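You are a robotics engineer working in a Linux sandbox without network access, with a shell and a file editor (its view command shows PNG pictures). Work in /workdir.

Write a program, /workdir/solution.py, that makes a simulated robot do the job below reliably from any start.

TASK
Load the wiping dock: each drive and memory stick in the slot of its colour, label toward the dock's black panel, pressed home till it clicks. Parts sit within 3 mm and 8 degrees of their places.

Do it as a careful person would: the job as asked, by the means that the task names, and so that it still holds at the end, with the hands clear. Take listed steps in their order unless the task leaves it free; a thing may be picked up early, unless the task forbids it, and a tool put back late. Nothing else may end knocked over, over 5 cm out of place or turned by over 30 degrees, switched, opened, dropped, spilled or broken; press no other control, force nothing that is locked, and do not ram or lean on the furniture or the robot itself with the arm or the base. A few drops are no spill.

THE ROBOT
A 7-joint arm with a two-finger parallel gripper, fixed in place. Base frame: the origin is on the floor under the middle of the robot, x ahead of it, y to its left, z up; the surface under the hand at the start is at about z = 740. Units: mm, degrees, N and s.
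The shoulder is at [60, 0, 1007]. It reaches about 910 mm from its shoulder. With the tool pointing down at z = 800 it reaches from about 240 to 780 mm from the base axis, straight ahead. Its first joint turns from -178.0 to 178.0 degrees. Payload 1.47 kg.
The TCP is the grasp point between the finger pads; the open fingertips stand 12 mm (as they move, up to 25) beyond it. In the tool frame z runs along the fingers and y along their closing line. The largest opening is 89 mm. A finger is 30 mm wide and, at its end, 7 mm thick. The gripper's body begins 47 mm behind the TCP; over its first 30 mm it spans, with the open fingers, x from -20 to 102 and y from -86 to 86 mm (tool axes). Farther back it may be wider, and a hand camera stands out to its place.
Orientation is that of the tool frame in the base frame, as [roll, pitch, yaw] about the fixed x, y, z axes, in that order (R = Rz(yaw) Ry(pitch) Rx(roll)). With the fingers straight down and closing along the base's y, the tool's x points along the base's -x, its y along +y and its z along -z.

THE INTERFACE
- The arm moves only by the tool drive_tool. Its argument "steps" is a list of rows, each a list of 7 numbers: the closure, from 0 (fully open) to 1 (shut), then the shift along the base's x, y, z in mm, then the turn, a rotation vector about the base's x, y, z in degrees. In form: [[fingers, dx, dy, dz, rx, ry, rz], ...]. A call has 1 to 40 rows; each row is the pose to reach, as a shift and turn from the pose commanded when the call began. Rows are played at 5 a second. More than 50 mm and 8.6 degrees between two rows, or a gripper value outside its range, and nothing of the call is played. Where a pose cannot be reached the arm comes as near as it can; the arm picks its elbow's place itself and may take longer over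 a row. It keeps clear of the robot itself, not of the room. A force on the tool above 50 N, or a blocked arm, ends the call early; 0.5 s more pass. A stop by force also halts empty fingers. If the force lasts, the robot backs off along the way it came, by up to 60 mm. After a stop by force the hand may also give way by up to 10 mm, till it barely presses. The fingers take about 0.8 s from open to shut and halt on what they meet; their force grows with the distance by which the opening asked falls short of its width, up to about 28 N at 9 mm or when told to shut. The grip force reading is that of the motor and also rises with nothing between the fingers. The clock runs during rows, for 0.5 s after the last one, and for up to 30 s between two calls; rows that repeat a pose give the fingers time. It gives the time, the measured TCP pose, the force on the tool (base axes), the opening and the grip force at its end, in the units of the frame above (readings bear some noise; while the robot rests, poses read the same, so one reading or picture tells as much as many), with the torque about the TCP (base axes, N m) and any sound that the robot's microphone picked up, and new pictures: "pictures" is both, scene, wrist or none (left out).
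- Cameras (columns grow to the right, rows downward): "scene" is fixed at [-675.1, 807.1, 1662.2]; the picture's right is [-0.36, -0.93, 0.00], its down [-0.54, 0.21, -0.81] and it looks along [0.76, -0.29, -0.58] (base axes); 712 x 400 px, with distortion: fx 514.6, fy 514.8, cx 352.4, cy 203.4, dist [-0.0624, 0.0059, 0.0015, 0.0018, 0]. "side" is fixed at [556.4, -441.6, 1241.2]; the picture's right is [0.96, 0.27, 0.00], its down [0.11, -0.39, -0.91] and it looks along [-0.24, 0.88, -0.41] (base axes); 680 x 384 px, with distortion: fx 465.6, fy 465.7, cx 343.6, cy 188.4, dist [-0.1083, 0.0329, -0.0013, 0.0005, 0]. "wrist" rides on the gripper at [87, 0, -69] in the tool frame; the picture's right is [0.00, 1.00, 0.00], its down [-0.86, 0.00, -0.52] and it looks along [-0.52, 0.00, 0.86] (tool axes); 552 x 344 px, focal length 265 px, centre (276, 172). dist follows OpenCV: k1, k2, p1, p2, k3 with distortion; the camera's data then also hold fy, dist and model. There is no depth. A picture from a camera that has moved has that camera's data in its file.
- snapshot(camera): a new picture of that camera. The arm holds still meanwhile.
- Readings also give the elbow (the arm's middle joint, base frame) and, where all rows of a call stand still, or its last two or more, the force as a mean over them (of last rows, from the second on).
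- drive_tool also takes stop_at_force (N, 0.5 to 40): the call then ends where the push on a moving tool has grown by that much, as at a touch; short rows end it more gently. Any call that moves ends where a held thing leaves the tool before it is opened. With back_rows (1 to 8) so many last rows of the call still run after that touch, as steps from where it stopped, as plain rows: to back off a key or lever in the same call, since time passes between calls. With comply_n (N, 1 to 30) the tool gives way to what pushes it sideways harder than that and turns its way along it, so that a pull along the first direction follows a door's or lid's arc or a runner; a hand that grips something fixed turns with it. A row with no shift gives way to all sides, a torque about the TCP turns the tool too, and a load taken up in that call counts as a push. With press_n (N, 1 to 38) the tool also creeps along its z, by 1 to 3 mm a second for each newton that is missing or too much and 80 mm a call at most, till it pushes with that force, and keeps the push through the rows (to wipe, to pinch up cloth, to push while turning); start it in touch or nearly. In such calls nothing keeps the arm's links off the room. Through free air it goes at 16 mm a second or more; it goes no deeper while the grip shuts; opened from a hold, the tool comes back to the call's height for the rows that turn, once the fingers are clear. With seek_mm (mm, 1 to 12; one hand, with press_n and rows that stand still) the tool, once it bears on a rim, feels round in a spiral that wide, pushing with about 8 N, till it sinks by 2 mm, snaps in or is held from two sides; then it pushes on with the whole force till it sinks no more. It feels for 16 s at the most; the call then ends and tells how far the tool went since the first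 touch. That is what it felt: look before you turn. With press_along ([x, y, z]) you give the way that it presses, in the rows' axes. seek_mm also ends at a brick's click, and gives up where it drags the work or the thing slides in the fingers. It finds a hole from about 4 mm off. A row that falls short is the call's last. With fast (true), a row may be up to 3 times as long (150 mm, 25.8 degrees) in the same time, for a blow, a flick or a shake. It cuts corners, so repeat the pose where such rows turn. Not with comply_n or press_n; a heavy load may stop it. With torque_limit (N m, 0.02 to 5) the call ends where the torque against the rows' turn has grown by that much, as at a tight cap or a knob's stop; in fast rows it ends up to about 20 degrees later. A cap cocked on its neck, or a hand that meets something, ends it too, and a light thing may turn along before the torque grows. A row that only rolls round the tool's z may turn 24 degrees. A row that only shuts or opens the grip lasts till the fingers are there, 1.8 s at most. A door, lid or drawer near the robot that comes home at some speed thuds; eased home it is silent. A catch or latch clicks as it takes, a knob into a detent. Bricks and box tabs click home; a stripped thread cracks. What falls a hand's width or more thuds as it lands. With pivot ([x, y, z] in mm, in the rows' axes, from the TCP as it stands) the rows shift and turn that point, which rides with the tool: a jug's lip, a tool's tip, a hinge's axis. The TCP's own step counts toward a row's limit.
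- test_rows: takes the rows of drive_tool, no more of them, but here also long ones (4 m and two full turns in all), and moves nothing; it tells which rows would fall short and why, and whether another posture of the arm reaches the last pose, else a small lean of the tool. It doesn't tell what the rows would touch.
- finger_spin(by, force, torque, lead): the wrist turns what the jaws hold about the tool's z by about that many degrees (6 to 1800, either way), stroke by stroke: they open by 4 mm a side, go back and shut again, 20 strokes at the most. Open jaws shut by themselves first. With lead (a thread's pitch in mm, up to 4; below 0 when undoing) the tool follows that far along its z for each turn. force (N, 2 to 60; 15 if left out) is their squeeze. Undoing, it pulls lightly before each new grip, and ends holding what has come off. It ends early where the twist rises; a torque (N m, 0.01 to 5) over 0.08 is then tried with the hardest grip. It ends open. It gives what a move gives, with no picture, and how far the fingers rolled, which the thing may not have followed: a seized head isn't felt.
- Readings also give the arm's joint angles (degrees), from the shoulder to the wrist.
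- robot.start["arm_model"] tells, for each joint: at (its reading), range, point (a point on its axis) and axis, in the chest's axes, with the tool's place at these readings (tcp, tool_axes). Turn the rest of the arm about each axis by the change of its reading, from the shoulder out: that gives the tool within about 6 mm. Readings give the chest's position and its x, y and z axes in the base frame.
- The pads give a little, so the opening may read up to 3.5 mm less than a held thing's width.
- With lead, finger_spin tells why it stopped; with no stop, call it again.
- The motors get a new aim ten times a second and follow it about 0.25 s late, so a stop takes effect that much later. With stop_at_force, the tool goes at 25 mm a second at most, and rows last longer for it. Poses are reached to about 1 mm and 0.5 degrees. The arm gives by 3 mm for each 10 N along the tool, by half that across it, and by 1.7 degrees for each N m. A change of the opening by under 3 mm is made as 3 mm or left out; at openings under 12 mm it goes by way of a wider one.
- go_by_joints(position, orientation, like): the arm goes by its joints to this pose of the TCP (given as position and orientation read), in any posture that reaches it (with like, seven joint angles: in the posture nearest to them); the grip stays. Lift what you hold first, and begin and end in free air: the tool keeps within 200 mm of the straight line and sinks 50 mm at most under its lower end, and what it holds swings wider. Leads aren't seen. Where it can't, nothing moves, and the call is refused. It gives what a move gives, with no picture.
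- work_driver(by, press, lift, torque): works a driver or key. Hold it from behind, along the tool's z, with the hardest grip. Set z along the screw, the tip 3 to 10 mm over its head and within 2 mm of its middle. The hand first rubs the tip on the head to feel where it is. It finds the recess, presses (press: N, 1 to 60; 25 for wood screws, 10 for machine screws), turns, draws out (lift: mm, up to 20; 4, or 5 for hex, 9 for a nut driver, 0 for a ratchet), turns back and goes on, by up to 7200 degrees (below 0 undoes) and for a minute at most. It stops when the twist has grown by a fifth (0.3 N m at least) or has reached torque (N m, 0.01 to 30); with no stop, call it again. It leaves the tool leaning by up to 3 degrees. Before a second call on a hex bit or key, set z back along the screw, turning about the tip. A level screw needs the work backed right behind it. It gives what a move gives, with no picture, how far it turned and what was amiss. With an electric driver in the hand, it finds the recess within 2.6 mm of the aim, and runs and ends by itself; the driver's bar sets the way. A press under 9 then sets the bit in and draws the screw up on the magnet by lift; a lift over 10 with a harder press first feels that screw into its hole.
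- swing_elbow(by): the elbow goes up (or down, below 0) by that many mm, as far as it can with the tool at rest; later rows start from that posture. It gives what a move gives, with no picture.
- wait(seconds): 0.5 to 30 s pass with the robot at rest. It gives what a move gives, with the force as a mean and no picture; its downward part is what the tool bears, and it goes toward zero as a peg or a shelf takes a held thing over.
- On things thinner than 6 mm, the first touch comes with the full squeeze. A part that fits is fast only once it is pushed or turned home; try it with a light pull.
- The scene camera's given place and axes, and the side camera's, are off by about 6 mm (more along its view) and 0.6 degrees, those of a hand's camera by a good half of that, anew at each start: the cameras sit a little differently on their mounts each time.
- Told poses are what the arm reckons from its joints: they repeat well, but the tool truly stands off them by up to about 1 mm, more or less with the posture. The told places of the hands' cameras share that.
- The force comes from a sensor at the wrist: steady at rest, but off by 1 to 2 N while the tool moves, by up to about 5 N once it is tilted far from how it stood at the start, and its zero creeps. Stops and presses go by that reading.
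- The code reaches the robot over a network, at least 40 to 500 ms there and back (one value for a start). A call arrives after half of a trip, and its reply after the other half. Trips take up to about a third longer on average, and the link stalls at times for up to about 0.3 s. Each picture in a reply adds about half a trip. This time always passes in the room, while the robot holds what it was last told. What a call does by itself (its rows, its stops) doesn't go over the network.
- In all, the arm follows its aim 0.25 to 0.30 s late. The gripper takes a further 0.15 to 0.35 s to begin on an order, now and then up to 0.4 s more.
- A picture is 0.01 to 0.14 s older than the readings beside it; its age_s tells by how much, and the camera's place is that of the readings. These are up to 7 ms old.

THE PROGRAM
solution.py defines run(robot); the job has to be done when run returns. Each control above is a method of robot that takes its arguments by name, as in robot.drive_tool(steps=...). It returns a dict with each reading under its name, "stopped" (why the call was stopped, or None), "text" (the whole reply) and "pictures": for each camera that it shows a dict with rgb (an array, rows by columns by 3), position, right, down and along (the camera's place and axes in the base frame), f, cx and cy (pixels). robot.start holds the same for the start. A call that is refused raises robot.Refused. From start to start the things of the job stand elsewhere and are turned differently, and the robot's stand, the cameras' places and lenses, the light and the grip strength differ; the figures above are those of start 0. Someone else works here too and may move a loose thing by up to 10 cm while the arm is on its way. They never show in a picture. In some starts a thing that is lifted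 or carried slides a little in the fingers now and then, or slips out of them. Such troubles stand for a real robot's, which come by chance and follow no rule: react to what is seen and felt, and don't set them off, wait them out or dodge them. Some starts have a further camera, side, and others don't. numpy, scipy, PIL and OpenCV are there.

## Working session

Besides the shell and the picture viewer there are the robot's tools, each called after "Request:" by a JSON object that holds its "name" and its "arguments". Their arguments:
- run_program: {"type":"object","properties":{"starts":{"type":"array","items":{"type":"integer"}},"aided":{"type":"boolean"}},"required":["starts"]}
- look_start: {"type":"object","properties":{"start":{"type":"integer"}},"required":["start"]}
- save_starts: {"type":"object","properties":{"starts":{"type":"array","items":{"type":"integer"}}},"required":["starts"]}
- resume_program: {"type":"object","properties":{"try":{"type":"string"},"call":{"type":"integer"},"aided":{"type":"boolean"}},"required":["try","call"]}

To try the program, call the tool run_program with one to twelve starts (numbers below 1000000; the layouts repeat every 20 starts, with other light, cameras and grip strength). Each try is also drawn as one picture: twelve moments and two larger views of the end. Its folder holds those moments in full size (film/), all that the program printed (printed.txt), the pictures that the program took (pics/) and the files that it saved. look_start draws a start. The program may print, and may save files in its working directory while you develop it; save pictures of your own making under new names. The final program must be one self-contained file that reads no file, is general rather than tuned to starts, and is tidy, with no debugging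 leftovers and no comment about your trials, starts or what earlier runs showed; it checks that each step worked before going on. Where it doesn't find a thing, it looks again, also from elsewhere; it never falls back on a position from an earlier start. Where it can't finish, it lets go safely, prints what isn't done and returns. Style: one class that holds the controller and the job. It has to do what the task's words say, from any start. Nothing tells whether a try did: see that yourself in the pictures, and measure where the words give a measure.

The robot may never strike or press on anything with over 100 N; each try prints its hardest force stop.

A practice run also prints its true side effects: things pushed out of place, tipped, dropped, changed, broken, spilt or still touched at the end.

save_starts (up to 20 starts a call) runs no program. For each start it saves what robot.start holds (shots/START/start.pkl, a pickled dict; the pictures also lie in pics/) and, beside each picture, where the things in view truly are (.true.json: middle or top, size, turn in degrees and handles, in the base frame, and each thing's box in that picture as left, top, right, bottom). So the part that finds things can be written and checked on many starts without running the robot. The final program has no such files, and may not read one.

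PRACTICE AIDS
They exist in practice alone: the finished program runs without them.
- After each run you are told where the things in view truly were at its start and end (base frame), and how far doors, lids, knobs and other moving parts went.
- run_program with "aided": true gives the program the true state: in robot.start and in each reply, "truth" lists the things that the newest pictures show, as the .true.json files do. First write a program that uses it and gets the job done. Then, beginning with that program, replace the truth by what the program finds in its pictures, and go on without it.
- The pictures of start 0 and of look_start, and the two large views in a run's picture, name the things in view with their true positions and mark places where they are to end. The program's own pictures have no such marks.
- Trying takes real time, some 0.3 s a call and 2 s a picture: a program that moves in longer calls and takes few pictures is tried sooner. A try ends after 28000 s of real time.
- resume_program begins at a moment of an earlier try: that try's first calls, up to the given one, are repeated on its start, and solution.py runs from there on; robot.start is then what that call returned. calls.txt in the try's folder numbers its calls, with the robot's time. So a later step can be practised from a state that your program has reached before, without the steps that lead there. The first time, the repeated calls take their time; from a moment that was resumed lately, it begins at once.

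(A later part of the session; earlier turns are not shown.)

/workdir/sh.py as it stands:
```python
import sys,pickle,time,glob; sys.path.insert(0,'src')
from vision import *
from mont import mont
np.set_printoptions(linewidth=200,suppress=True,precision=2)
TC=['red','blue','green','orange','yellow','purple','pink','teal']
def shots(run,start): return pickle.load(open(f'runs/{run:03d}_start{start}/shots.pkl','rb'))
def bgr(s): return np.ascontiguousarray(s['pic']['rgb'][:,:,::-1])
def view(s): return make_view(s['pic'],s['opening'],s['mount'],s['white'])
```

```bash
cd /workdir && sed -n 460,900p src/vision.py
```

```text
def fit_seated(views, colour, dock, inserted):
    """Where the top of a part that should be in its slot really is, or None if it is not there."""
    kind = SLOTS[colour][0]
    home = seat(colour, dock)
    views = [copied(view) for view in views]
    for view in views:
        distance = {other: np.linalg.norm(seat(other, dock)[:2] - view.place[:2]) for other in SLOTS}
        hide_seated(view, [other for other in inserted if distance[other] < distance[colour]], dock)
    top = placed(np.array([[x, 0, -1] for x in np.linspace(-0.3, 0.3, 5)]) * [kind.width, 1, 1], home)
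    shown = np.concatenate([sample(likeness(view, colour), project(view, top))[sample(view.clear, project(view, top)) > 0.99]
                            for view in views])
    for view in views:
        hide_rim(view, colour, dock)

    def frame(state):
        axes = turn("z", home[3]) @ turn("y", state[3])
        return axes, placed(state[:3], home) + kind.height * (axes[:, 2] - UP)

    starts = [[0, 0, rise, np.degrees(aside / kind.height)] for rise, aside in product((0, 5, 10), (0, -6, 6, -12, 12))]
    state, share = max((fit_part(views, colour, frame, start, np.array([1.5, 1.5, 5, 5])) for start in starts),
                       key=lambda fit: fit[1] - 0.005 * abs(fit[0][2]))
    if share > 0.3:
        return frame(state)[1]
    return home[:3] if shown.sum() > 0.7 * len(shown) else None


def label_evidence(views, colour, axes, origin):
    """Above 0 where the label of a part with these axes is toward its -y, below 0 where it is opposite."""
    kind = SLOTS[colour][0]

    def patch(image, view, side, across, down):
        points = [[sign * x * kind.width, side * kind.thick / 2, -z] for sign in (-1, 1)
                  for x in np.linspace(*across, 5) for z in np.linspace(*down, 9)]
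        pixels = project(view, points @ axes.T + origin)
        return sample(image, pixels[sample(view.clear, pixels) > 0.99])

    evidence = 0.0
    for side in (-1, 1):
        view = max(views, key=lambda view: side * view.place @ axes[:, 1])
        if kind is STICK:
            label = patch(view.rgb, view, side, (0.03, 0.27), (11, 31))
            plain = patch(view.chroma, view, side, (0.03, 0.27), (11, 31))
        else:
            label = patch(view.light, view, side, (0.27, 0.37), (kind.band + 5, 1.8 * kind.band))
            plain = patch(view.light, view, side, (0.1, 0.37), (0.35 * kind.band, 0.8 * kind.band))
        if min(len(label), len(plain)) < 30 or side * (view.place - origin) @ axes[:, 1] < 60:
            continue
        if kind is STICK:
            hue = np.array(CHROMA[colour][0])
            paleness = np.log(np.percentile(label.min(axis=1), 70) + 4) - np.median(plain @ hue) / (hue @ hue)
        else:
            paleness = np.log(np.median(label) / np.median(plain))
        evidence -= side * (paleness - PALENESS[colour])
    return evidence


# ---------------------------------------------------------------- the part in the hand

def held_frame(view, grip):
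    """Axes (x toward the camera's side) and origin of the part in the fingers.

    A grip is the TCP's place in that frame and the tool's tilt against the part.
    """
    axes = view.tool_axes @ turn("y", -grip[3]) @ DOWNWARD
    return axes, view.tool_place - grip[:3] @ axes.T


def hide_held(view, kind, grip):
    axes, origin = held_frame(view, grip)
    hide(view, box_corners(kind.width / 2 + 2, kind.thick / 2 + 1, -kind.height - 2, 0) @ axes.T + origin)


def held_model(kind):
    """What the camera sees of a held part: edges across it, edges along it, and lines on and off its faces."""
    x, y = kind.width / 2, kind.thick / 2

    def across(*places):
        return np.array([np.linspace((a, -share * y, z), (a, share * y, z), 8) for a, z, share in places])

    def along(stretches, out=0.0):
        return np.array([np.linspace((a, side * (y + out), b), (c, side * (y + out), d), 8)
                         for (a, b), (c, d) in stretches for side in (-1, 1)])

    if kind is STICK:
        cut = 0.3 * kind.edge
        return Record(across=across((cut - x, -cut, 0.5), (x - cut, -cut, 0.5), (x - cut, cut - kind.band, 0.5),
                                    (6.0, -kind.height, 0.25)),
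                      along=along([((x - 1, 14 - kind.band), (x - 1, 2 - kind.band))]),
                      coloured=across(*[(x, -z, 0.4) for z in (4, 15, 30, 41)]),
                      uncoloured=np.zeros((0, 8, 3)), dark=np.zeros((0, 8, 3)),
                      beyond=across((x + 2, -kind.height - 3, 0.8), (-x - 3, 0, 0.4)))
    body = kind.band + np.array([0.08, 0.5, 0.9]) * (kind.height - kind.band)
    top = [((x - 1, 0), (0.55 * x, 0)), ((0.5 * x, 0), (0, 0))]
    return Record(across=across((x, 0, 0.7), (x, -kind.band, 0.7), (x - 0.3, -kind.height, 0.7)),
                  along=np.concatenate([along([((x, -2), (x, 2 - kind.band))] + top),
                                        along([((x, -body[0]), (x, -body[2]))], -0.3)]),
                  coloured=np.concatenate([across((x - 0.8, 0, 0.7), (x, -0.2 * kind.band, 0.7), (x, -0.8 * kind.band, 0.7)),
                                           along(top, -0.7)]),
                  uncoloured=along(top, 0.9),
                  dark=across(*[(x, -z, 0.7) for z in body]),
                  beyond=across((x + 3, -kind.height, 0.7)))


def held_cues(view, colour):
    """Lines of the held part, each set with the image that should be bright there and its weight."""
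    model = held_model(SLOTS[colour][0])
    logs = cv2.GaussianBlur(np.log(view.rgb + 15), (0, 0), 1.0)
    slopes = [np.linalg.norm(slope, axis=2) for slope in np.gradient(logs, axis=(0, 1))]
    hue = np.array(CHROMA[colour][1], np.float32)
    agreement = view.chroma @ hue / np.linalg.norm(hue) / np.maximum(np.linalg.norm(view.chroma, axis=2), 0.2)
    coloured = np.clip((agreement - 0.5) / 0.4, 0, 1)
    dark = np.clip((0.6 - view.light) / 0.2, 0, 1) * np.clip((0.6 - np.linalg.norm(view.chroma, axis=2)) / 0.2, 0, 1)
    return [(model.across, slopes[0] / (slopes[0] + 0.06), 1.0), (model.along, slopes[1] / (slopes[1] + 0.06), 0.5),
            (model.coloured, coloured, 0.3), (model.uncoloured, 1 - coloured, 0.3), (model.dark, dark, 0.3),
            (model.beyond, np.clip(view.light / 0.5, 0, 1) * (1 - likeness(view, colour)), 0.4)]


def face_in_sight(view, kind, axes, x):
    """From 0 to 1, how well the camera sees past the top of a held part with the TCP at x."""
    return np.clip(((view.place - view.tool_place) @ axes[:, 0] + x - kind.width / 2) / 4, 0, 1)


def centred(grip, tilt):
    """The TCP's x on a part that has turned about the pads from this grip to another tilt."""
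    return grip[0] - PAD_CENTRE * (np.sin(np.radians(tilt)) - np.sin(np.radians(grip[3])))


def search_held(view, colour, grip, firm):
    """The grip that explains a view best and its score, out of all that a slide from this grip can lead to."""
    kind, cues = SLOTS[colour][0], held_cues(view, colour)
    cell, cells, steps = 0.4 if kind is STICK else 0.55, 800, np.arange(-80, 81)
    corner = np.array([-400, 0, -240]) * cell
    origins = np.stack(np.meshgrid(steps, [0], steps, indexing="ij"), axis=-1)[:, 0] * cell

    @cache
    def section(cue, y):
        """A cue's image as it falls on a plane parallel to the pads."""
        corners = np.array([[0, 0], [0, 1], [1, 0], [1, 1]], np.float32) * 80 + [240, 360]
        points = corner + np.insert(corners[:, ::-1] * cell, 1, y, axis=1)
        pixels = project(view, points @ view.tool_axes.T + view.tool_place)
        warp = cv2.getPerspectiveTransform(corners.astype(np.float32), pixels.astype(np.float32))
        return cv2.warpPerspective(cues[cue][1].astype(np.float32), warp, (cells, cells), flags=cv2.WARP_INVERSE_MAP | cv2.INTER_LINEAR)

    best = Record(score=-np.inf)
    for tilt in np.arange(-20, 56, cell):
        axes = turn("y", -tilt) @ DOWNWARD
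        x, _, z = np.moveaxis(-origins @ axes, -1, 0)
        sums, weights = np.zeros((2, *x.shape), np.float32), np.zeros(2)
        for cue, (lines, _, weight) in enumerate(cues):
            for line in lines:
                on_face = int(line[0, 2] < -1)
                weights[on_face] += weight
                for y, (row, _, column) in zip(line[:, 1], np.round((line @ axes.T + origins[0, 0] - corner) / cell).astype(int)):
                    sums[on_face] += weight / len(line) * section(cue, y * axes[1, 1])[row:row + len(x), column:column + len(x)]
        in_sight = face_in_sight(view, kind, view.tool_axes @ axes, x)
        aside, slide = abs(x - centred(grip, tilt)), abs(z - grip[2])
        scores = (sums[0] + in_sight * sums[1] + (1 - in_sight) * 0.55 * weights[1]
                  - 0.05 * np.minimum(aside, 2) - 0.01 * aside - 0.008 * abs(tilt - grip[3])
                  - (0.08 * np.maximum(slide - 1, 0) if firm else 0.003 * slide) - 0.05 * np.maximum(grip[2] - 5 - z, 0))
        if scores.max() / weights.sum() > best.score:
            index = np.unravel_index(scores.argmax(), x.shape)
            best = Record(score=scores.max() / weights.sum(), grip=np.array([x[index], 0, z[index], tilt]))
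    return best


def fit_held(view, colour, grip, firm=False):
    """The grip as a view shows it, for a part that may have slid and turned; firm says that its depth is known."""
    kind, model = SLOTS[colour][0], held_model(SLOTS[colour][0])
    rough = search_held(view, colour, grip, firm)
    edges = np.concatenate([model.across, model.along])
    lengthwise = np.arange(len(edges)) >= len(model.across)
    on_centre = abs(rough.grip[0] - centred(grip, rough.grip[3])) < 2.5

    def edge_pixels(state):
        axes, origin = held_frame(view, state)
        return project(view, edges @ axes.T + origin)

    def residuals(state):
        misses = ((edge_pixels(state).reshape(-1, 2) - found) * normals).sum(axis=1)
        misses += state[4] * np.repeat(lengthwise, edges.shape[1])
        aside = 0.7 * (state[0] - centred(grip, state[3])) if on_centre else 0.3 * (state[0] - rough.grip[0])
        return np.concatenate([trust * np.arcsinh(misses / 0.5) * 0.5, 0.3 * (state[2:4] - rough.grip[2:]),
                               [aside, firm * (state[2] - grip[2]), state[1], 4 * state[4]]])

    state = np.append(rough.grip, 0.0)
    for reach in (2.0, 1.5):
        pixels = edge_pixels(state)
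        normals = (pixels[:, -1] - pixels[:, 0])[:, ::-1] * [1, -1]
        normals /= np.linalg.norm(normals, axis=1, keepdims=True) + 1e-9
        normals[lengthwise] *= np.sign(normals[lengthwise, :1] * edges[lengthwise, 0, 1:2])
        normals = np.repeat(normals, edges.shape[1], axis=0)
        found, trust = strongest_edges(view, pixels.reshape(-1, 2), normals, reach)
        in_sight = face_in_sight(view, kind, held_frame(view, state)[0], state[0])
        trust *= np.repeat(np.where(edges[:, 0, 2] < -1, in_sight, 1), edges.shape[1])
        state = least_squares(residuals, state).x
    return Record(grip=state[:4], score=rough.score)


def strongest_edges(view, pixels, normals, reach):
    """Along each normal, the point where the picture changes most, and how far to trust it."""
    steps = np.arange(-reach - 2, reach + 2.01, 0.25)
    rgb = sample(view.rgb, pixels[:, None] + normals[:, None] * steps[:, None])
    slope = np.linalg.norm(rgb[:, 4:] - rgb[:, :-4], axis=2)
    rows = np.arange(len(pixels))[:, None]
    window = slope[:, 6:-6].argmax(axis=1)[:, None] + np.arange(13)
    peak = slope[rows, window[:, 6:7]]
    weight = np.clip(slope[rows, window] - 0.4 * peak, 0, None)
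    offset = (weight * steps[2:-2][window]).sum(axis=1) / (weight.sum(axis=1) + 1e-9)
    return pixels + normals * offset[:, None], np.clip((peak[:, 0] - 4) / 12, 0, 1)


# ---------------------------------------------------------------- a part that has fallen

def box_surface(half_x, half_y, low, high, cell):
    """Points spread over a box's faces, with the face's normal times the area that each stands for."""
    start, size = np.array([-half_x, -half_y, low]), np.array([2 * half_x, 2 * half_y, high - low])
    counts = np.maximum(np.round(size / cell), 2).astype(int)
    points, areas = [], []
    for axis, normal in enumerate(np.eye(3)):
        for side in (0, 1):
            shares = [[side] if other == axis else (np.arange(count) + 0.5) / count for other, count in enumerate(counts)]
            face = start + np.stack(np.meshgrid(*shares), axis=-1).reshape(-1, 3) * size
            points.append(face)
            areas.append(np.tile((2 * side - 1) * normal * size.prod() / size[axis] / len(face), (len(face), 1)))
    return np.vstack(points), np.vstack(areas)


def depth_map(view, boxes, table):
    """For each pixel, how far along the camera's axis the table or the nearest of these boxes is."""
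    pixels = np.stack(np.meshgrid(*map(np.arange, view.clear.shape[::-1])), axis=-1)
    rays = np.concatenate([(pixels - view.centre) / view.f, np.ones_like(pixels[..., :1])], axis=-1) @ view.axes.T
    depth = (table - view.place[2]) / np.minimum(rays[..., 2], -1e-3)
    for pose, size in boxes:
        axes = turn("z", pose[3])
        middle = (pose[:3] - size[2] / 2 * UP - view.place) @ axes
        crossings = np.array([middle - size / 2, middle + size / 2])[:, None, None] / (rays @ axes + 1e-9)
        entry, leave = crossings.min(axis=0).max(axis=-1), crossings.max(axis=0).min(axis=-1)
        depth = np.where((0 < entry) & (entry < leave), np.minimum(depth, entry), depth)
    return depth.astype(np.float32)


def sightings(view, image, points):
    """An image at these points, and whether each is in sight."""
    layers = sample(np.dstack([image, view.clear, view.depth]), project(view, points))
    return layers[..., 0], layers[..., 1] * ((points - view.place) @ view.axes[:, 2] < layers[..., 2] + 5)


def surface_score(views, images, surface, axes, origins):
    """For each pose of a surface, the mean of the images over it, counting what is out of sight as 0."""
    points = np.einsum("nij,mj->nmi", axes, surface[0]) + origins[:, None]
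    areas = np.einsum("nij,mj->nmi", axes, surface[1])
    total = 0.0
    for view, image in zip(views, images):
        way = view.place - origins
        facing = np.maximum(np.einsum("nmi,ni->nm", areas, way / np.linalg.norm(way, axis=1, keepdims=True)), 0)
        values, in_sight = sightings(view, image, points)
        total += (values * in_sight * facing).sum(axis=1) / np.sqrt(facing.sum(axis=1))
    return total / len(views) / np.sqrt(np.linalg.norm(surface[1], axis=1).sum() / 4)


def colour_spots(views, colour, near, radius, table, boxes):
    """Places in free space that show a colour in most of the views that see them."""
    cell = 2.5 + SLOTS[colour][0].thick / 10
    steps = np.arange(-radius, radius, cell)
    spots = np.stack(np.meshgrid(near[0] + steps, near[1] + steps, np.arange(table + 2, table + 230, cell)), axis=-1)
    spots = spots[np.linalg.norm((spots - near)[..., :2], axis=-1) < radius]
    spots = spots[sum(sample(likeness(view, colour) * view.clear, project(view, spots)) for view in views) > 1.3]
    values, in_sight = np.transpose([sightings(view, likeness(view, colour), spots) for view in views], (1, 0, 2))
    good = (values * in_sight).sum(axis=0) > np.maximum(0.6 * in_sight.sum(axis=0), 1.3)
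    return spots[good & (np.min([box_distances(spots, box) for box in boxes], axis=0) > 2)]


def bridge_label(view, colour, near):
    """Let the label of a stick count as its colour, by filling short gaps between coloured pixels."""
    reach = int(19 * view.f / np.linalg.norm(view.place - near))
    filled = likeness(view, colour)
    others = np.max([likeness(view, other) for other in SLOTS if SLOTS[other][0] is not STICK], axis=0)
    plain = filled * view.clear * (1 - cv2.dilate(cv2.erode(others, np.ones((2, 2), np.uint8)), np.ones((9, 9), np.uint8)))
    for angle in range(0, 180, 10):
        end = np.round(reach * level(angle)[:2]).astype(int)
        line = cv2.line(np.zeros((2 * reach + 1,) * 2, np.uint8), (reach - end).tolist(), (reach + end).tolist(), 1)
        filled = np.maximum(filled, cv2.morphologyEx(plain, cv2.MORPH_CLOSE, line | line[::-1, ::-1]))
    view.likeness[colour] = filled


def is_bare(view, place):
    """Whether a view shows nothing but an even surface round a place."""
    pixels = project(view, place + np.array([radius * level(angle) for radius in range(0, 71, 7) for angle in range(0, 360, 6)]))
    light = sample(view.light, pixels)
    return sample(view.clear, pixels).min() > 0.99 and light.min() > 0.7 * light.max()


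def height_under(place, table, boxes):
    """The height of the highest surface under a place."""
    return max([table] + [box[0][2] for box in boxes
                          if box[0][2] < place[2] and box_distances(np.array([*place[:2], box[0][2] - 1]), box) < 2])


def edge_score(views, tensors, kind, axes, origins):
    """For each pose of a drive, how well the pictures' edges follow its outline and the border of its colour."""
    half, rows = np.array([kind.width, kind.thick, 0]) / 2, []
    for side, onward in zip(SIDES, np.cross(UP, SIDES)):
        corner = (side + onward) * half
        rows += [(corner - share * kind.height * UP, UP, side, onward) for share in np.linspace(0.05, 0.95, 10)]
        for share, (depth, other) in product(np.linspace(-0.8, 0.8, 6 if side[1] else 2),
                                             ((0, UP), (kind.band, -side), (kind.height, -UP))):
            rows.append(((side + share * onward) * half - depth * UP, onward, side, other))
    points, tangents, first, second = np.einsum("nij,mkj->knmi", axes, np.array(rows))
    points, total = points + origins[:, None], 0.0
    for view, tensor in zip(views, tensors):
        way, pixels = view.place - points, project(view, points)
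        facing = (first * way).sum(axis=-1) > 0
        shown = np.where((first * second).sum(axis=-1) < -0.5, facing, facing ^ ((second * way).sum(axis=-1) > 0))
        x, y = np.moveaxis(project(view, points + tangents) - pixels, -1, 0)
        xx, xy, yy = np.moveaxis(sample(tensor, pixels), -1, 0)
        across = (xx * y * y - 2 * xy * x * y + yy * x * x) / (x * x + y * y + 1e-9)
        strength = np.clip(2 * across - xx - yy, 0, None) / (xx + yy + 1)
        total += (strength * shown * sightings(view, view.light, points)[1]).sum(axis=1) / shown.sum(axis=1)
    return total / len(views)


def edge_tensor(view, blur):
    """For each pixel, the products of the picture's slopes along the columns and rows."""
    logs = cv2.GaussianBlur(np.log(view.rgb + 15), (0, 0), 0.7)
    x, y = np.gradient(logs / 0.07, axis=(1, 0))
    return cv2.GaussianBlur(np.dstack([(a * b).sum(axis=2) for a, b in ((x, x), (x, y), (y, y))]), (0, 0), blur)


def anneal(score, turns, middles, random):
    """The axes and place that score best, bred from these by ever smaller random changes."""
    count, kept = 1200, 80
    for heat in np.geomspace(1, 0.06, 12):
        best = np.argsort(-score(turns.as_matrix(), middles, heat))[:kept]
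        result = turns[best[0]].as_matrix(), middles[best[0]]
        parents = np.resize(best, count)
        noise = heat * random.normal(size=(count, 6)) * (np.arange(count) >= kept)[:, None]
        turns = Rotation.from_rotvec(0.2 * noise[:, :3]) * turns[parents]
        middles = middles[parents] + 4 * noise[:, 3:]
    return result


def search_fallen(views, colour, spots, table):
    """Axes and middle of the coloured piece that explain the pictures best, starting from these spots."""
    kind, random, count = SLOTS[colour][0], np.random.default_rng(0), 4800
    band = box_surface(kind.width / 2, kind.thick / 2, -kind.band / 2, kind.band / 2, max(kind.width, kind.band) / 8)

    def by_colour(axes, middles, heat):
        images = [2 * cv2.GaussianBlur(likeness(view, colour), (0, 0), 0.5 + 2 * heat) - 0.8 for view in views]
        lowest = middles[:, 2] - abs(axes[:, 2]) @ [kind.width, kind.thick, kind.band] / 2
        return surface_score(views, images, band, axes, middles) - 0.05 * np.maximum(table - lowest, 0)

    def by_outline(axes, middles, heat):
        tensors = [edge_tensor(view, 0.7 + 2.5 * heat) for view in views]
        origins = middles + axes[..., 2] * kind.band / 2
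        lowest = origins[:, 2] - kind.height * axes[:, 2, 2] - abs(axes[:, 2, :2]) @ [kind.width, kind.thick] / 2
        return (by_colour(axes, middles, heat) + 2 * edge_score(views, tensors, kind, axes, origins)
                - 0.05 * np.maximum(table - lowest, 0))

    wobble = Rotation.from_rotvec(random.normal(size=(count, 3)) * random.choice([0, 0.4], (count, 1)))
    turns = Rotation.from_rotvec(random.uniform(0, 2 * np.pi, (count, 1)) * UP) * Rotation.from_matrix(random.choice(SQUARE_TURNS, count))
    axes, middle = anneal(by_colour, turns * wobble, random.choice(spots, count), random)
    if kind is STICK:
        return axes, middle
    pitches = Rotation.from_rotvec(random.uniform(0, 2 * np.pi, (count, 1)) * SIDES[0])
    turns = Rotation.from_matrix(axes) * Rotation.from_rotvec(0.1 * random.normal(size=(count, 3))) * pitches
    return anneal(by_outline, turns, middle + 2 * random.normal(size=(count, 3)), random)


def plug_evidence(views, axes, middle, table, boxes):
    """How well the pictures and the room bear out a stick's metal plug, for a coloured piece at this pose."""
    plug = box_surface(6.0, 2.3, STICK.band / 2 - STICK.height, -STICK.band / 2 - 2, 4)
    images = []
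    for view in views:
        grey = np.clip((0.22 - np.linalg.norm(view.chroma, axis=2)) / 0.12, 0, 1)
        slope = np.linalg.norm(np.gradient(np.log(view.light + 0.1)), axis=0)
        busy = np.clip(cv2.GaussianBlur(slope, (0, 0), 1.5) / 0.05, 0, 1)
        images.append((grey * np.clip((view.light - 0.3) / 0.15, 0, 1) * (0.3 + 0.7 * busy)).astype(np.float32))
    points = plug[0] @ axes.T + middle
    inside = np.min([box_distances(points, box) for box in boxes], axis=0) < -3
    in_a_slot = axes[2, 2] > 0.9 and inside.mean() > 0.3
    return (surface_score(views, images, plug, axes[None], middle[None])[0] + 0.12 * axes[2, 2]
            + (0.3 if in_a_slot else -0.5 * inside.mean()) - 5 * (points[:, 2] < table - 4).mean())


def refine_fallen(views, colour, axes, middle, table, boxes):
    """Fit a part to its outline; where it seems to rest on a face, take that as level."""
    kind = SLOTS[colour][0]

    def fit(axes, middle, height_spread, tilt_spread):
        def frame(state):
            turned = Rotation.from_rotvec(state[3:], degrees=True).as_matrix() @ axes
            return turned, state[:3] + turned[:, 2] * kind.band / 2

        spread = np.array([6, 6, height_spread, tilt_spread, tilt_spread, 10])
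        state, share = fit_part(views, colour, frame, [*middle, 0, 0, 0], spread, whole=kind is not STICK)
        return Record(axes=frame(state)[0], middle=state[:3], size=size_of(kind), share=share)

    free, resting = fit(axes, middle, 6.0, 10.0), []
    for upward, axis in enumerate(free.axes.T):
        levelling = Rotation.align_vectors([UP], [axis * np.sign(axis[2])])[0]
        axes = levelling.as_matrix() @ free.axes
        lying = np.array([*free.middle[:2], height_under(free.middle, table, boxes) + size_of(kind)[upward] / 2])
        if kind is STICK and abs(free.axes[2, 2]) < 0.3 and abs(lying[2] - free.middle[2]) < 8:
            resting.append((fit(axes, lying, 0.005, 0.005), 0.5))
        elif np.degrees(levelling.magnitude()) < (15 if kind is STICK else 6):
            resting.append((fit(axes, free.middle, 6.0, 0.005), 0.85))
    part = max((part for part, needed in resting if part.share >= needed * free.share), key=lambda part: part.share, default=free)
    part.share = part.quality = max(part.share, free.share)
    if kind is STICK:
        options = [(plug_evidence(views, axes, part.middle, table, boxes), axes) for axes in (part.axes, part.axes @ DOWNWARD)]
        evidence, part.axes = max(options, key=lambda option: option[0])
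        part.quality += 0.2 * evidence
    part.origin = part.middle + part.axes[:, 2] * kind.band / 2
    return part


def find_fallen(views, colour, near, radius, table, boxes):
    """Axes and origin of a part that lies, leans or stands anywhere near a place, or None."""
    kind = SLOTS[colour][0]
    for view in views:
        view.depth = depth_map(view, boxes, table)
        if kind is STICK:
            bridge_label(view, colour, np.array([*near[:2], table]))
    spots, found = colour_spots(views, colour, near, radius, table, boxes), []
    while len(spots) > 10 and len(found) < 3:
        part = refine_fallen(views, colour, *search_fallen(views, colour, spots, table), table, boxes)
        found.append(part)
        for view in views:
            explained = copied(view)
            explained.clear[:] = 1
            hide(explained, box_corners(kind.width / 2 + 3, kind.thick / 2 + 3, -kind.band - 3, 3) @ part.axes.T + part.origin)
            spots = spots[sample(explained.clear, project(view, spots)) > 0.5]
    return max((part for part in found if part.share > 0.3 and min(box_distances(part.middle, box) for box in boxes) > 0),
               key=lambda part: part.quality, default=None)
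```

```bash
cd /workdir && grep -E "^[0-9]+ [0-9.]+ |=====" runs/024_start64/log.txt | awk '{print}' | python3 -c "
import sys,re
for l in sys.stdin:
    if l.startswith('='): print(l.strip()); continue
    J=eval(re.search(r' J (\[.*?\])',l)[1])
    if abs(J[1])>35 or abs(J[3])>150:
        m=re.match(r'(\d+) (\S+) (\S+) (\d+) (\[.*?\]) (\[.*?\])',l); print(m[1],m[3].replace('work/load_all/_load2/',''),m[5],m[6],J, l.split(']')[5][:80] if 'stopped' in l else '')
" | head -80
```

```text
1 work/move [451.5, -63.1, 1094.7] [-179.8, 0.1, 121.1] [62, -53, -25, -107] 
2 work/move [451.6, -62.7, 1105.5] [-179.9, 0.0, -6.8] [35, -36, -11, 8] 
4 work/move [451.4, -63.1, 1120.3] [-179.8, 0.1, -179.8] [7, -14, -4, 174] 
===== teal
33 pick/locate/side_views/move [646.0, 134.5, 1044.1] [179.8, -19.7, 60.7] [47, -49, 34, -69] 
35 pick/locate/side_views/move [623.0, 37.3, 1045.0] [179.8, -20.3, 57.7] [43, -51, 30, -74] 
39 pick/go_above/move [566.3, 133.9, 1084.4] [179.9, -14.2, 58.2] [52, -42, 12, -51] 
===== pink
85 pick/locate/side_views/move [520.4, 115.5, 1046.5] [-180.0, -19.8, 55.2] [54, -41, 3, -44] 
86 pick/locate/side_views/move [532.7, 96.2, 1045.0] [-179.9, -20.2, 59.6] [55, -46, 7, -54] 
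88 pick/locate/side_views/move [705.3, -4.3, 1044.0] [179.7, -19.8, 59.9] [24, -48, 45, -82] 
90 pick/go_above/move [644.2, 89.3, 1084.8] [-179.7, -14.2, 59.8] [45, -55, 33, -69] 
91 pick/go_above/straighten/move [554.5, 75.4, 1132.0] [179.9, -20.0, 8.9] [65, -48, -18, 12] 
===== purple
141 pick/locate/side_views/move [589.5, 63.8, 1044.6] [179.9, -20.0, 61.3] [50, -52, 23, -71] 
143 pick/go_above/move [526.3, 155.4, 1085.4] [-179.8, -13.9, 58.0] [57, -40, 4, -42] 
===== yellow
===== orange
235 pick/locate/side_views/move [512.9, 212.6, 1046.5] [179.9, -19.6, 55.8] [66, -42, 3, -34] 
236 pick/locate/side_views/move [524.5, 202.8, 1044.6] [-180.0, -19.7, 60.3] [66, -45, 7, -43] 
238 pick/locate/side_views/move [699.2, 103.6, 1044.2] [179.8, -20.1, 60.6] [36, -49, 44, -74] 
240 pick/go_above/move [635.5, 196.5, 1085.0] [-179.9, -14.2, 60.8] [53, -53, 33, -60] 
241 pick/go_above/straighten/move [533.2, 161.6, 1132.7] [180.0, -20.0, 18.9] [76, -48, -18, 13] 
===== green
===== blue
===== red
===== red
433 carry/go_low/move [136.8, 558.0, 965.6] [-180.0, -14.1, 133.6] [46, 36, 4, -56] 
434 carry/go_low/move [143.4, 507.0, 965.2] [179.9, -14.1, 135.8] [41, 36, 12, -66] 
489 work/inspect/look_at_seats/side_views/move [310.6, 290.7, 1053.6] [-179.9, -19.6, -44.3] [-8, 55, 7, 85] 
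491 work/inspect/look_at_seats/side_views/move [449.6, 433.3, 1053.8] [-179.9, -20.2, -44.4] [-83, 115, 14, 82] 
493 work/inspect/look_at_seats/side_views/move [448.7, 435.1, 1049.5] [179.8, -20.2, 49.3] [-79, 124, 10, -8] 
494 work/inspect/look_at_seats/side_views/move [448.1, 436.3, 1043.8] [179.6, -19.9, 136.0] [-111, 141, 36, -107] 
496 work/inspect/look_at_seats/side_views/move [308.3, 292.2, 1044.5] [-179.8, -20.2, 135.7] [-101, 146, 8, -92] 
498 work/inspect/look_at_seats/side_views/move [239.2, 359.9, 1045.3] [-179.8, -20.1, 135.7] [-93, 151, 10, -80] 
500 work/inspect/look_at_seats/side_views/move [379.8, 502.7, 1044.7] [179.8, -19.8, 135.5] [-103, 143, 35, -97] 
502 work/inspect/look_at_seats/rise/move [379.5, 502.2, 1085.0] [179.8, -19.8, 135.5] [-104, 142, 36, -95] 
```

```bash
cd /workdir && cat src/exp4.py src/exp3.py; ./mk.sh src/exp4.py; grep -l "slipped" runs/02*/log.txt runs/01[5-8]*/log.txt; grep -h TROUBLE runs/02*/log.txt | sort | uniq -c
```

```text
# ---- experiment: open the fingers somewhere along the carry, as a slip would
def DEV_SETUP(job):
    rng=np.random.default_rng(int(abs(job.pose[0])*10)+DROP_SEED)
    names=list(SLOTS); plan={names[i]:rng.integers(1,4) for i in [*rng.choice(4,2,replace=False),rng.integers(4,6)]}
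    drive=job.drive
    def drive2(rows,**k):
        r=drive(rows,**k)
        if job.held and job.held.colour in plan and 'carry' in _stack():
            c=job.held.colour; plan[c]-=1
            if plan[c]==0:
                del plan[c]; _log('DROP',c,job.pose.round(),round(job.foot_height()))
                job.robot.drive_tool(steps=[[1-(job.held.span+8)/89,0,0,0,0,0,0]]*3); drive([[0]*6]*3)
        return r
    job.drive=drive2
    order=job.order; job.order=lambda:(order()[0],[]); job.inspect=lambda:None
    import builtins; globals()['print']=lambda *a,**k:builtins.print(*a,**k) if k or a[0][:3]=='Not' or a[0][:4]=='Stop' else None
DROP_SEED=1

# ---- experiment: take each part in an odd grip, then forget it, as after a slide
def DEV_SETUP(job):
    rng=np.random.default_rng(int(abs(job.pose[0])*10)+1)
    plan,lift=job.plan_grip,job.lift
    def plan_grip(c,pose):
        g=plan(c,pose); k=SLOTS[c][0]; job.nominal=g.copy()
        dz=rng.uniform(0,12-g[2]); big=rng.random()<0.6
        dt=rng.uniform(-11,11)*big; dx=rng.uniform(-1,1)*(10 if k is STICK else 18)*big
        if k is not STICK: dz=max(dz,10); dt=max(dt,-4)
        return g+[dx,0,dz,dt]
    def lift2():
        h=job.held; h.true=h.grip.copy(); lift()
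        job.move(shifted(job.pose,25*UP),careful=True)
        h.grip=h.known=job.nominal; _log('TRUE',h.true,'nominal',job.nominal)
    job.plan_grip,job.lift=plan_grip,lift2
runs/015_start2/log.txt
runs/015_start4/log.txt
runs/015_start6/log.txt
runs/015_start8/log.txt
runs/016_start12/log.txt
runs/016_start6/log.txt
runs/016_start8/log.txt
runs/016_start9/log.txt
runs/017_start13/log.txt
runs/017_start7/log.txt
runs/017_start8/log.txt
      1 TROUBLE green it did not come out of its holder
      1 TROUBLE pink it is not in its slot
      2 TROUBLE pink it lies where the fingers cannot take it
      4 TROUBLE pink the arm fell short of a pose
      4 TROUBLE pink the fingers do not get round it
      8 TROUBLE red it was not found
      1 TROUBLE red the hand was stopped on its way
      2 TROUBLE teal it is not in its slot
```

Request:
{"name": "run_program", "arguments": {"starts": [19,8,4,13], "aided": true}}

```text
start 19: the program ran to its end; ended at 1659 s after 811 calls; force stops 0; side effects: none; picture: runs/025_start19/film.png
truly, at the start (base frame, mm): wiping dock middle [331.0, 535.0, 771.0], turned 146.0 degrees; desktop drive middle [117.0, 738.0, 823.0], turned 55.0 degrees; desktop drive middle [174.0, 697.0, 823.0], turned -125.0 degrees; laptop drive middle [597.0, 375.0, 800.0], turned -144.0 degrees; laptop drive middle [632.0, 326.0, 800.0], turned 36.0 degrees; memory stick middle [568.0, 261.0, 786.0], turned -144.0 degrees; memory stick middle [515.0, 334.0, 786.0], turned 36.0 degrees; memory stick middle [594.0, 225.0, 786.0], turned 36.0 degrees; memory stick middle [541.0, 298.0, 786.0], turned -144.0 degrees; drive holder middle [146.0, 717.0, 755.0], turned -35.0 degrees
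truly, at the end (base frame, mm): wiping dock middle [331.0, 535.0, 771.0], turned 146.0 degrees; desktop drive middle [117.0, 738.0, 823.0], turned 55.0 degrees; desktop drive middle [174.0, 697.0, 823.0], turned -125.0 degrees; laptop drive middle [308.0, 515.0, 824.0], turned 146.0 degrees; laptop drive middle [342.0, 565.0, 824.0], turned 146.0 degrees; memory stick middle [248.0, 556.0, 818.0], turned 146.0 degrees; memory stick middle [209.0, 583.0, 818.0], turned 145.0 degrees; memory stick middle [282.0, 605.0, 818.0], turned 146.0 degrees; memory stick middle [242.0, 633.0, 818.0], turned 146.0 degrees; drive holder middle [146.0, 717.0, 755.0], turned -35.0 degrees; dock leaflet middle [356.0, 857.0, 873.0], turned -40.0 degrees
truly, parts that move: mailer tuck flap turns from 90 (shut) to 0 (open) degrees: -0 at the start, -0 to -0 on the way, -0 at the end
Not done: blue desktop drive, red desktop drive

start 8: the program ran to its end; ended at 1133 s after 589 calls; force stops 0; side effects: none; picture: runs/025_start8/film.png
truly, at the start (base frame, mm): wiping dock middle [397.0, 489.0, 771.0], turned -46.0 degrees; desktop drive middle [111.0, 654.0, 823.0], turned 72.0 degrees; desktop drive middle [177.0, 631.0, 823.0], turned -108.0 degrees; laptop drive middle [607.0, 287.0, 800.0], turned -162.0 degrees; laptop drive middle [625.0, 230.0, 800.0], turned 18.0 degrees; memory stick middle [544.0, 188.0, 786.0], turned -162.0 degrees; memory stick middle [516.0, 274.0, 786.0], turned 18.0 degrees; memory stick middle [557.0, 145.0, 786.0], turned 18.0 degrees; memory stick middle [530.0, 231.0, 786.0], turned -162.0 degrees; drive holder middle [144.0, 642.0, 755.0], turned -18.0 degrees
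truly, at the end (base frame, mm): wiping dock middle [397.0, 489.0, 771.0], turned -46.0 degrees; desktop drive middle [111.0, 654.0, 823.0], turned 72.0 degrees; desktop drive middle [177.0, 631.0, 823.0], turned -108.0 degrees; laptop drive middle [425.0, 504.0, 824.0], turned -46.0 degrees; laptop drive middle [530.0, 327.0, 767.0], turned -28.0 degrees; memory stick middle [474.0, 452.0, 818.0], turned -47.0 degrees; memory stick middle [507.0, 417.0, 818.0], turned -46.0 degrees; memory stick middle [431.0, 410.0, 818.0], turned -46.0 degrees; memory stick middle [464.0, 376.0, 818.0], turned -46.0 degrees; stick holder middle [594.0, 230.0, 755.0], turned -72.0 degrees; mailer leaflet middle [721.0, 452.0, 873.0], turned 135.0 degrees
truly, parts that move: mailer tuck flap turns from 90 (shut) to 0 (open) degrees: -0 at the start, -0 to -0 on the way, -0 at the end; mailer right lid wing turns from 90 (shut) to 0 (open) degrees: 0 at the start, 0 to 0 on the way, 0 at the end
Not done: orange laptop drive, blue desktop drive, red desktop drive

start 4: the program ran to its end; ended at 1882 s after 1004 calls; force stops 0; side effects: wd yellow on the floor; picture: runs/025_start4/film.png
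truly, at the start (base frame, mm): wiping dock middle [347.0, 394.0, 771.0], turned 136.0 degrees; desktop drive middle [129.0, 608.0, 823.0], turned 40.0 degrees; desktop drive middle [174.0, 555.0, 823.0], turned -140.0 degrees; laptop drive middle [583.0, 227.0, 800.0], turned -120.0 degrees; laptop drive middle [635.0, 197.0, 800.0], turned 60.0 degrees; memory stick middle [604.0, 111.0, 786.0], turned -120.0 degrees; memory stick middle [525.0, 156.0, 786.0], turned 60.0 degrees; memory stick middle [643.0, 89.0, 786.0], turned 60.0 degrees; memory stick middle [564.0, 134.0, 786.0], turned -120.0 degrees; stick holder middle [611.0, 176.0, 755.0], turned -30.0 degrees
truly, at the end (base frame, mm): wiping dock middle [347.0, 394.0, 771.0], turned 136.0 degrees; desktop drive middle [129.0, 608.0, 823.0], turned 40.0 degrees; desktop drive middle [174.0, 555.0, 823.0], turned -140.0 degrees; laptop drive middle [321.0, 378.0, 824.0], turned 136.0 degrees; laptop drive middle [362.0, 421.0, 824.0], turned 136.0 degrees; memory stick middle [226.0, -146.0, 4.0], turned 57.0 degrees; memory stick middle [234.0, 462.0, 818.0], turned 135.0 degrees; memory stick middle [311.0, 471.0, 818.0], turned 136.0 degrees; memory stick middle [276.0, 505.0, 818.0], turned 135.0 degrees; mailer leaflet middle [685.0, 417.0, 873.0], turned 135.0 degrees; stick holder middle [613.0, 177.0, 755.0], turned -31.0 degrees
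truly, parts that move: mailer left lid wing turns from 90 (shut) to 0 (open) degrees: 0 at the start, 0 to 0 on the way, 0 at the end; mailer lid turns from 90 (shut) to 0 (open) degrees: -0 at the start, -0 to -0 on the way, -0 at the end; mailer right lid wing turns from 90 (shut) to 0 (open) degrees: 0 at the start, 0 to 0 on the way, 0 at the end; mailer left back ear turns from 90 (shut) to 0 (open) degrees: 0 at the start, 0 to 0 on the way, 0 at the end; mailer tuck flap turns from 90 (shut) to 0 (open) degrees: -0 at the start, -0 to -0 on the way, -0 at the end
Not done: yellow memory stick, blue desktop drive, red desktop drive

start 13: the program ran to its end; ended at 1590 s after 852 calls; force stops 0; side effects: none; picture: runs/025_start13/film.png
truly, at the start (base frame, mm): wiping dock middle [280.0, 455.0, 771.0], turned -59.0 degrees; desktop drive middle [37.0, 739.0, 823.0], turned 80.0 degrees; desktop drive middle [106.0, 727.0, 823.0], turned -100.0 degrees; laptop drive middle [539.0, 303.0, 800.0], turned -149.0 degrees; laptop drive middle [570.0, 251.0, 800.0], turned 31.0 degrees; memory stick middle [501.0, 192.0, 786.0], turned -149.0 degrees; memory stick middle [454.0, 269.0, 786.0], turned 31.0 degrees; memory stick middle [524.0, 153.0, 786.0], turned 31.0 degrees; memory stick middle [477.0, 231.0, 786.0], turned -149.0 degrees; stick holder middle [539.0, 244.0, 755.0], turned -59.0 degrees
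truly, at the end (base frame, mm): wiping dock middle [280.0, 455.0, 771.0], turned -59.0 degrees; desktop drive middle [37.0, 739.0, 823.0], turned 80.0 degrees; desktop drive middle [106.0, 727.0, 823.0], turned -100.0 degrees; laptop drive middle [310.0, 464.0, 824.0], turned -59.0 degrees; laptop drive middle [258.0, 433.0, 824.0], turned -59.0 degrees; memory stick middle [347.0, 402.0, 818.0], turned -59.0 degrees; memory stick middle [371.0, 361.0, 818.0], turned -59.0 degrees; memory stick middle [296.0, 370.0, 818.0], turned -59.0 degrees; memory stick middle [319.0, 330.0, 818.0], turned -60.0 degrees; mailer leaflet middle [615.0, 487.0, 873.0], turned 135.0 degrees; stick holder middle [539.0, 245.0, 755.0], turned -59.0 degrees
Not done: blue desktop drive, red desktop drive
```

```bash
cd /workdir; for s in 19 8 4 13; do echo "--- $s"; OMP_NUM_THREADS=1 python story.py 025 $s; done
```

```text
--- 19
DROP teal [515. 358. 884.  34.  14.   0.] 841
  look teal [557 385 779 90 -146] shot16
  !! teal it lies where the fingers cannot take it
  look teal [557 385 779 90 -146] shot20
    #88 stand_up/grasp/take [554 394 792] [122 -5 0] F[0 -1 3] op 56.1
    #104 stand_up/put_down/let_go [722 182 763] [-20 -5 0] F[0 0 0]
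  look teal [714 184 749 90 70] shot24
    #129 stand_up/grasp/take [713 176 769] [-110 -25 0] F[-2 0 4] op 8.7
    #143 stand_up/put_down/let_go [694 177 776] [20 65 0] F[0 0 0]
  look teal [713 184 768 0 -160] shot28
    #172 take_upright/grasp/take [714 184 786] [23 12 0] F[0 0 0] op 9.3
DROP pink [502. 396. 873. 145.  14.   0.] 828
  look pink [508 420 744 90 167] shot42
    #270 stand_up/grasp/take [508 412 765] [-102 0 0] F[-1 -1 2] op 0.0
  !! pink the fingers missed it @#271 stand_up/grasp/take [508 412 765] [-102 0 0] F[-1 0 2]
  look pink [571 479 744 90 168] shot46
    #314 stand_up/grasp/take [565 481 766] [-12 20 0] F[0 -1 2] op 56.1
    #327 stand_up/put_down/let_go [720 168 765] [20 20 0] F[-1 0 0]
  look pink [727 170 744 90 -160] shot58
    #353 stand_up/grasp/take [729 170 769] [110 -25 0] F[-2 -1 4] op 18.9
    #367 stand_up/put_down/let_go [703 166 766] [10 65 0] F[-1 0 0]
  look pink [728 170 768 0 100] shot62
    #398 take_upright/grasp/take [730 171 782] [98 12 0] F[0 0 0] op 8.7
DROP orange [523. 404. 900. 113.  14.   0.] 827
  look orange [556 476 746 89 103] shot90
    #614 stand_up/grasp/take [558 477 759] [-167 0 0] F[0 -1 4] op 70.1
    #630 stand_up/put_down/let_go [728 170 759] [-20 0 0] F[-1 0 0]
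  look orange [730 169 745 90 -110] shot102
    #655 stand_up/grasp/take [732 170 764] [160 -25 0] F[-3 -1 4] op 70.1
    #671 stand_up/put_down/let_go [711 167 790] [10 65 0] F[-1 0 1]
  look orange [730 170 790 0 100] shot106
    #702 take_upright/grasp/take [731 170 810] [100 12 0] F[-1 -1 1] op 9.6
--- 8
DROP yellow [527. 332. 870. 134.  14.  -0.] 827
  look yellow [496 335 749 90 -136] shot16
    #76 stand_up/grasp/take [498 328 762] [-63 0 0] F[0 0 4] op 55.9
    #90 stand_up/put_down/let_go [706 79 760] [10 0 0] F[0 0 1]
  look yellow [699 77 749 90 100] shot20
    #115 stand_up/grasp/take [700 68 769] [-80 -25 0] F[-1 -1 4] op 8.8
    #129 stand_up/put_down/let_go [677 74 777] [10 65 0] F[0 0 0]
  look yellow [697 75 768 3 -170] shot24
    #158 take_upright/grasp/take [696 74 784] [9 12 0] F[0 0 0] op 9.2
DROP pink [529. 207. 884.  13.  14.  -0.] 838
  look pink [536 181 774 90 14] shot44
    #289 stand_up/grasp/take [536 181 800] [-77 -25 0] F[-1 -1 4] op 18.8
    #306 stand_up/put_down/let_go [673 72 768] [10 65 0] F[0 0 1]
  look pink [698 77 768 0 99] shot48
    #337 take_upright/grasp/take [697 77 782] [101 12 0] F[0 0 0] op 9.2
DROP orange [498. 296. 899. -46.  14.   0.] 826
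  look orange [530 327 767 105 -28] shot75
  !! orange it lies where the fingers cannot take it
  look orange [530 327 767 105 -28] shot87
  !! orange it lies where the fingers cannot take it
  look orange [530 327 767 105 -28] shot91
  !! orange it lies where the fingers cannot take it
  look orange [530 327 767 105 -28] shot95
  !! orange it lies where the fingers cannot take it
  look orange [530 327 767 105 -28] shot99
  !! orange it lies where the fingers cannot take it
  look orange [530 327 767 105 -28] shot103
  !! orange it lies where the fingers cannot take it
--- 4
DROP teal [513. 212. 877.  43.  14.   0.] 828
  look teal [492 234 744 90 -147] shot16
    #81 stand_up/grasp/take [492 235 765] [-58 0 0] F[0 0 4] op 19.2
    #97 stand_up/put_down/let_go [742 27 765] [-30 0 0] F[-1 -1 2]
  look teal [743 27 744 90 -120] shot20
    #123 stand_up/grasp/take [743 28 765] [-31 0 0] F[0 1 3] op 18.9
    #136 stand_up/put_down/let_go [741 28 765] [-30 0 0] F[0 0 2]
  look teal [742 27 744 90 -120] shot24
    #161 stand_up/grasp/take [742 28 765] [-29 0 0] F[0 0 2] op 18.9
    #175 stand_up/put_down/let_go [742 28 765] [-30 0 0] F[0 1 2]
  look teal [742 27 744 90 -120] shot28
    #201 stand_up/grasp/take [742 27 765] [-30 0 0] F[1 0 3] op 18.9
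    #213 stand_up/put_down/let_go [742 28 765] [-30 0 0] F[0 1 2]
  look teal [743 28 744 90 -120] shot32
    #238 stand_up/grasp/take [743 28 765] [-30 0 0] F[0 0 3] op 18.9
    #251 stand_up/put_down/let_go [741 28 765] [-30 0 0] F[0 1 2]
  look teal [742 28 744 90 -120] shot36
    #277 stand_up/grasp/take [741 28 765] [-30 0 0] F[-1 0 4] op 18.9
    #289 stand_up/put_down/let_go [742 28 764] [-30 0 0] F[0 1 2]
  !! teal it does not stay upright @#291 put_down/let_go/rise [679 25 1085] [-30 0 0] F[0 0 0]
  look teal [742 27 744 90 -120] shot40
    #315 stand_up/grasp/take [742 28 764] [-30 0 0] F[-1 -1 1] op 0.0
  !! teal the fingers missed it @#316 stand_up/grasp/take [742 28 765] [-30 0 0] F[-1 0 2]
  look teal [674 -26 744 90 -120] shot44
    #359 stand_up/grasp/take [673 -25 769] [150 -25 0] F[-1 0 5] op 18.9
    #373 stand_up/put_down/let_go [717 23 767] [11 65 0] F[0 0 0]
  look teal [742 28 768 0 100] shot56
    #404 take_upright/grasp/take [741 29 784] [100 12 0] F[0 0 0] op 9.2
DROP yellow [520. 166. 874. -42.  14.  -0.] 828
  look yellow None [226 -146 4 90 57] shot84
  !! yellow it was not found where it fell
  look yellow None [226 -146 4 90 57] shot96
  look yellow [226 -146 4 90 57] shot100
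  look yellow None [226 -146 4 90 57] shot104
  !! yellow it was not found where it fell
DROP green [558. 224. 901.  22.  14.  -0.] 828
  look green [578 176 775 90 -161] shot120
    #750 stand_up/grasp/take [578 176 793] [-71 -25 0] F[-2 -1 5] op 69.9
  look yellow None [226 -146 4 90 57] shot132
  !! yellow it was not found where it fell
  look yellow None [226 -146 4 90 57] shot144
  !! yellow it was not found where it fell
  look green [579 176 775 90 -162] shot156
    #833 stand_up/grasp/take [579 176 793] [-72 -25 0] F[-1 -1 5] op 69.9
  look green [578 176 775 90 -163] shot160
    #861 stand_up/grasp/take [578 175 793] [-73 -25 0] F[2 -1 3] op 69.9
    #877 stand_up/put_down/let_go [724 28 790] [0 65 0] F[0 0 1]
  look green [743 28 790 0 -90] shot164
    #906 take_upright/grasp/take [742 29 811] [-90 12 0] F[1 0 1] op 9.7
  look yellow None [226 -146 4 90 57] shot172
  !! yellow it was not found where it fell
  look yellow None [226 -146 4 90 57] shot184
  !! yellow it was not found where it fell
--- 13
DROP purple [375. 298. 873. -59.  14.   0.] 827
  look purple [384 246 744 90 -2] shot23
    #120 stand_up/grasp/take [385 247 769] [-92 -25 0] F[0 0 2] op 18.9
    #136 stand_up/put_down/let_go [582 73 767] [10 65 0] F[0 -1 1]
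  look purple [582 72 744 90 100] shot27
    #163 stand_up/grasp/take [584 74 766] [11 0 0] F[0 -2 3] op 18.9
    #176 stand_up/put_down/let_go [607 78 765] [40 0 0] F[-1 1 3]
  look purple [606 76 744 90 130] shot31
    #201 stand_up/grasp/take [602 73 773] [-128 -26 0] F[0 -1 4] op 20.1
  !! purple the fingers missed it @#202 stand_up/grasp/take [601 73 771] [-128 -25 0] F[0 0 1]
  look purple [605 78 744 90 139] shot35
    #229 stand_up/grasp/take [593 67 770] [-131 -30 0] F[0 0 4] op 19.2
  !! purple the fingers missed it @#230 stand_up/grasp/take [593 66 769] [-131 -30 0] F[1 0 3]
DROP pink [411. 218. 870. -59.  14.   0.] 827
  look pink [663 127 744 90 132] [405 225 744 90 -74] shot44
    #280 stand_up/grasp/take [406 227 766] [16 0 0] F[0 0 1] op 18.9
    #294 stand_up/put_down/let_go [606 79 766] [10 0 0] F[0 1 3]
  look pink [663 127 744 90 132] [605 77 744 90 -80] shot48
    #319 stand_up/grasp/take [607 80 769] [11 -25 0] F[1 0 4] op 19.2
    #331 stand_up/put_down/let_go [583 73 768] [10 65 0] F[0 -1 0]
  look pink [663 127 744 90 132] [607 76 768 0 -80] shot52
    #364 take_upright/grasp/take [609 78 781] [-80 12 0] F[0 0 0] op 9.3
DROP orange [432. 248. 898. -59.  14.  -0.] 826
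  look orange [431 248 790 0 -59] shot82
    #559 take_upright/grasp/take [432 250 809] [-59 12 0] F[0 0 0] op 9.6
  look purple [663 127 744 90 132] shot97
    #725 stand_up/grasp/take [664 129 766] [42 0 0] F[-1 0 4] op 18.9
    #739 stand_up/put_down/let_go [607 77 765] [10 0 0] F[0 0 0]
  look purple [605 75 744 90 100] shot109
    #764 stand_up/grasp/take [608 77 769] [9 -25 0] F[0 0 4] op 18.9
    #776 stand_up/put_down/let_go [583 73 769] [10 65 0] F[0 -1 1]
  look purple [607 76 768 0 100] shot113
    #807 take_upright/grasp/take [608 78 782] [100 12 0] F[0 0 0] op 8.7
```

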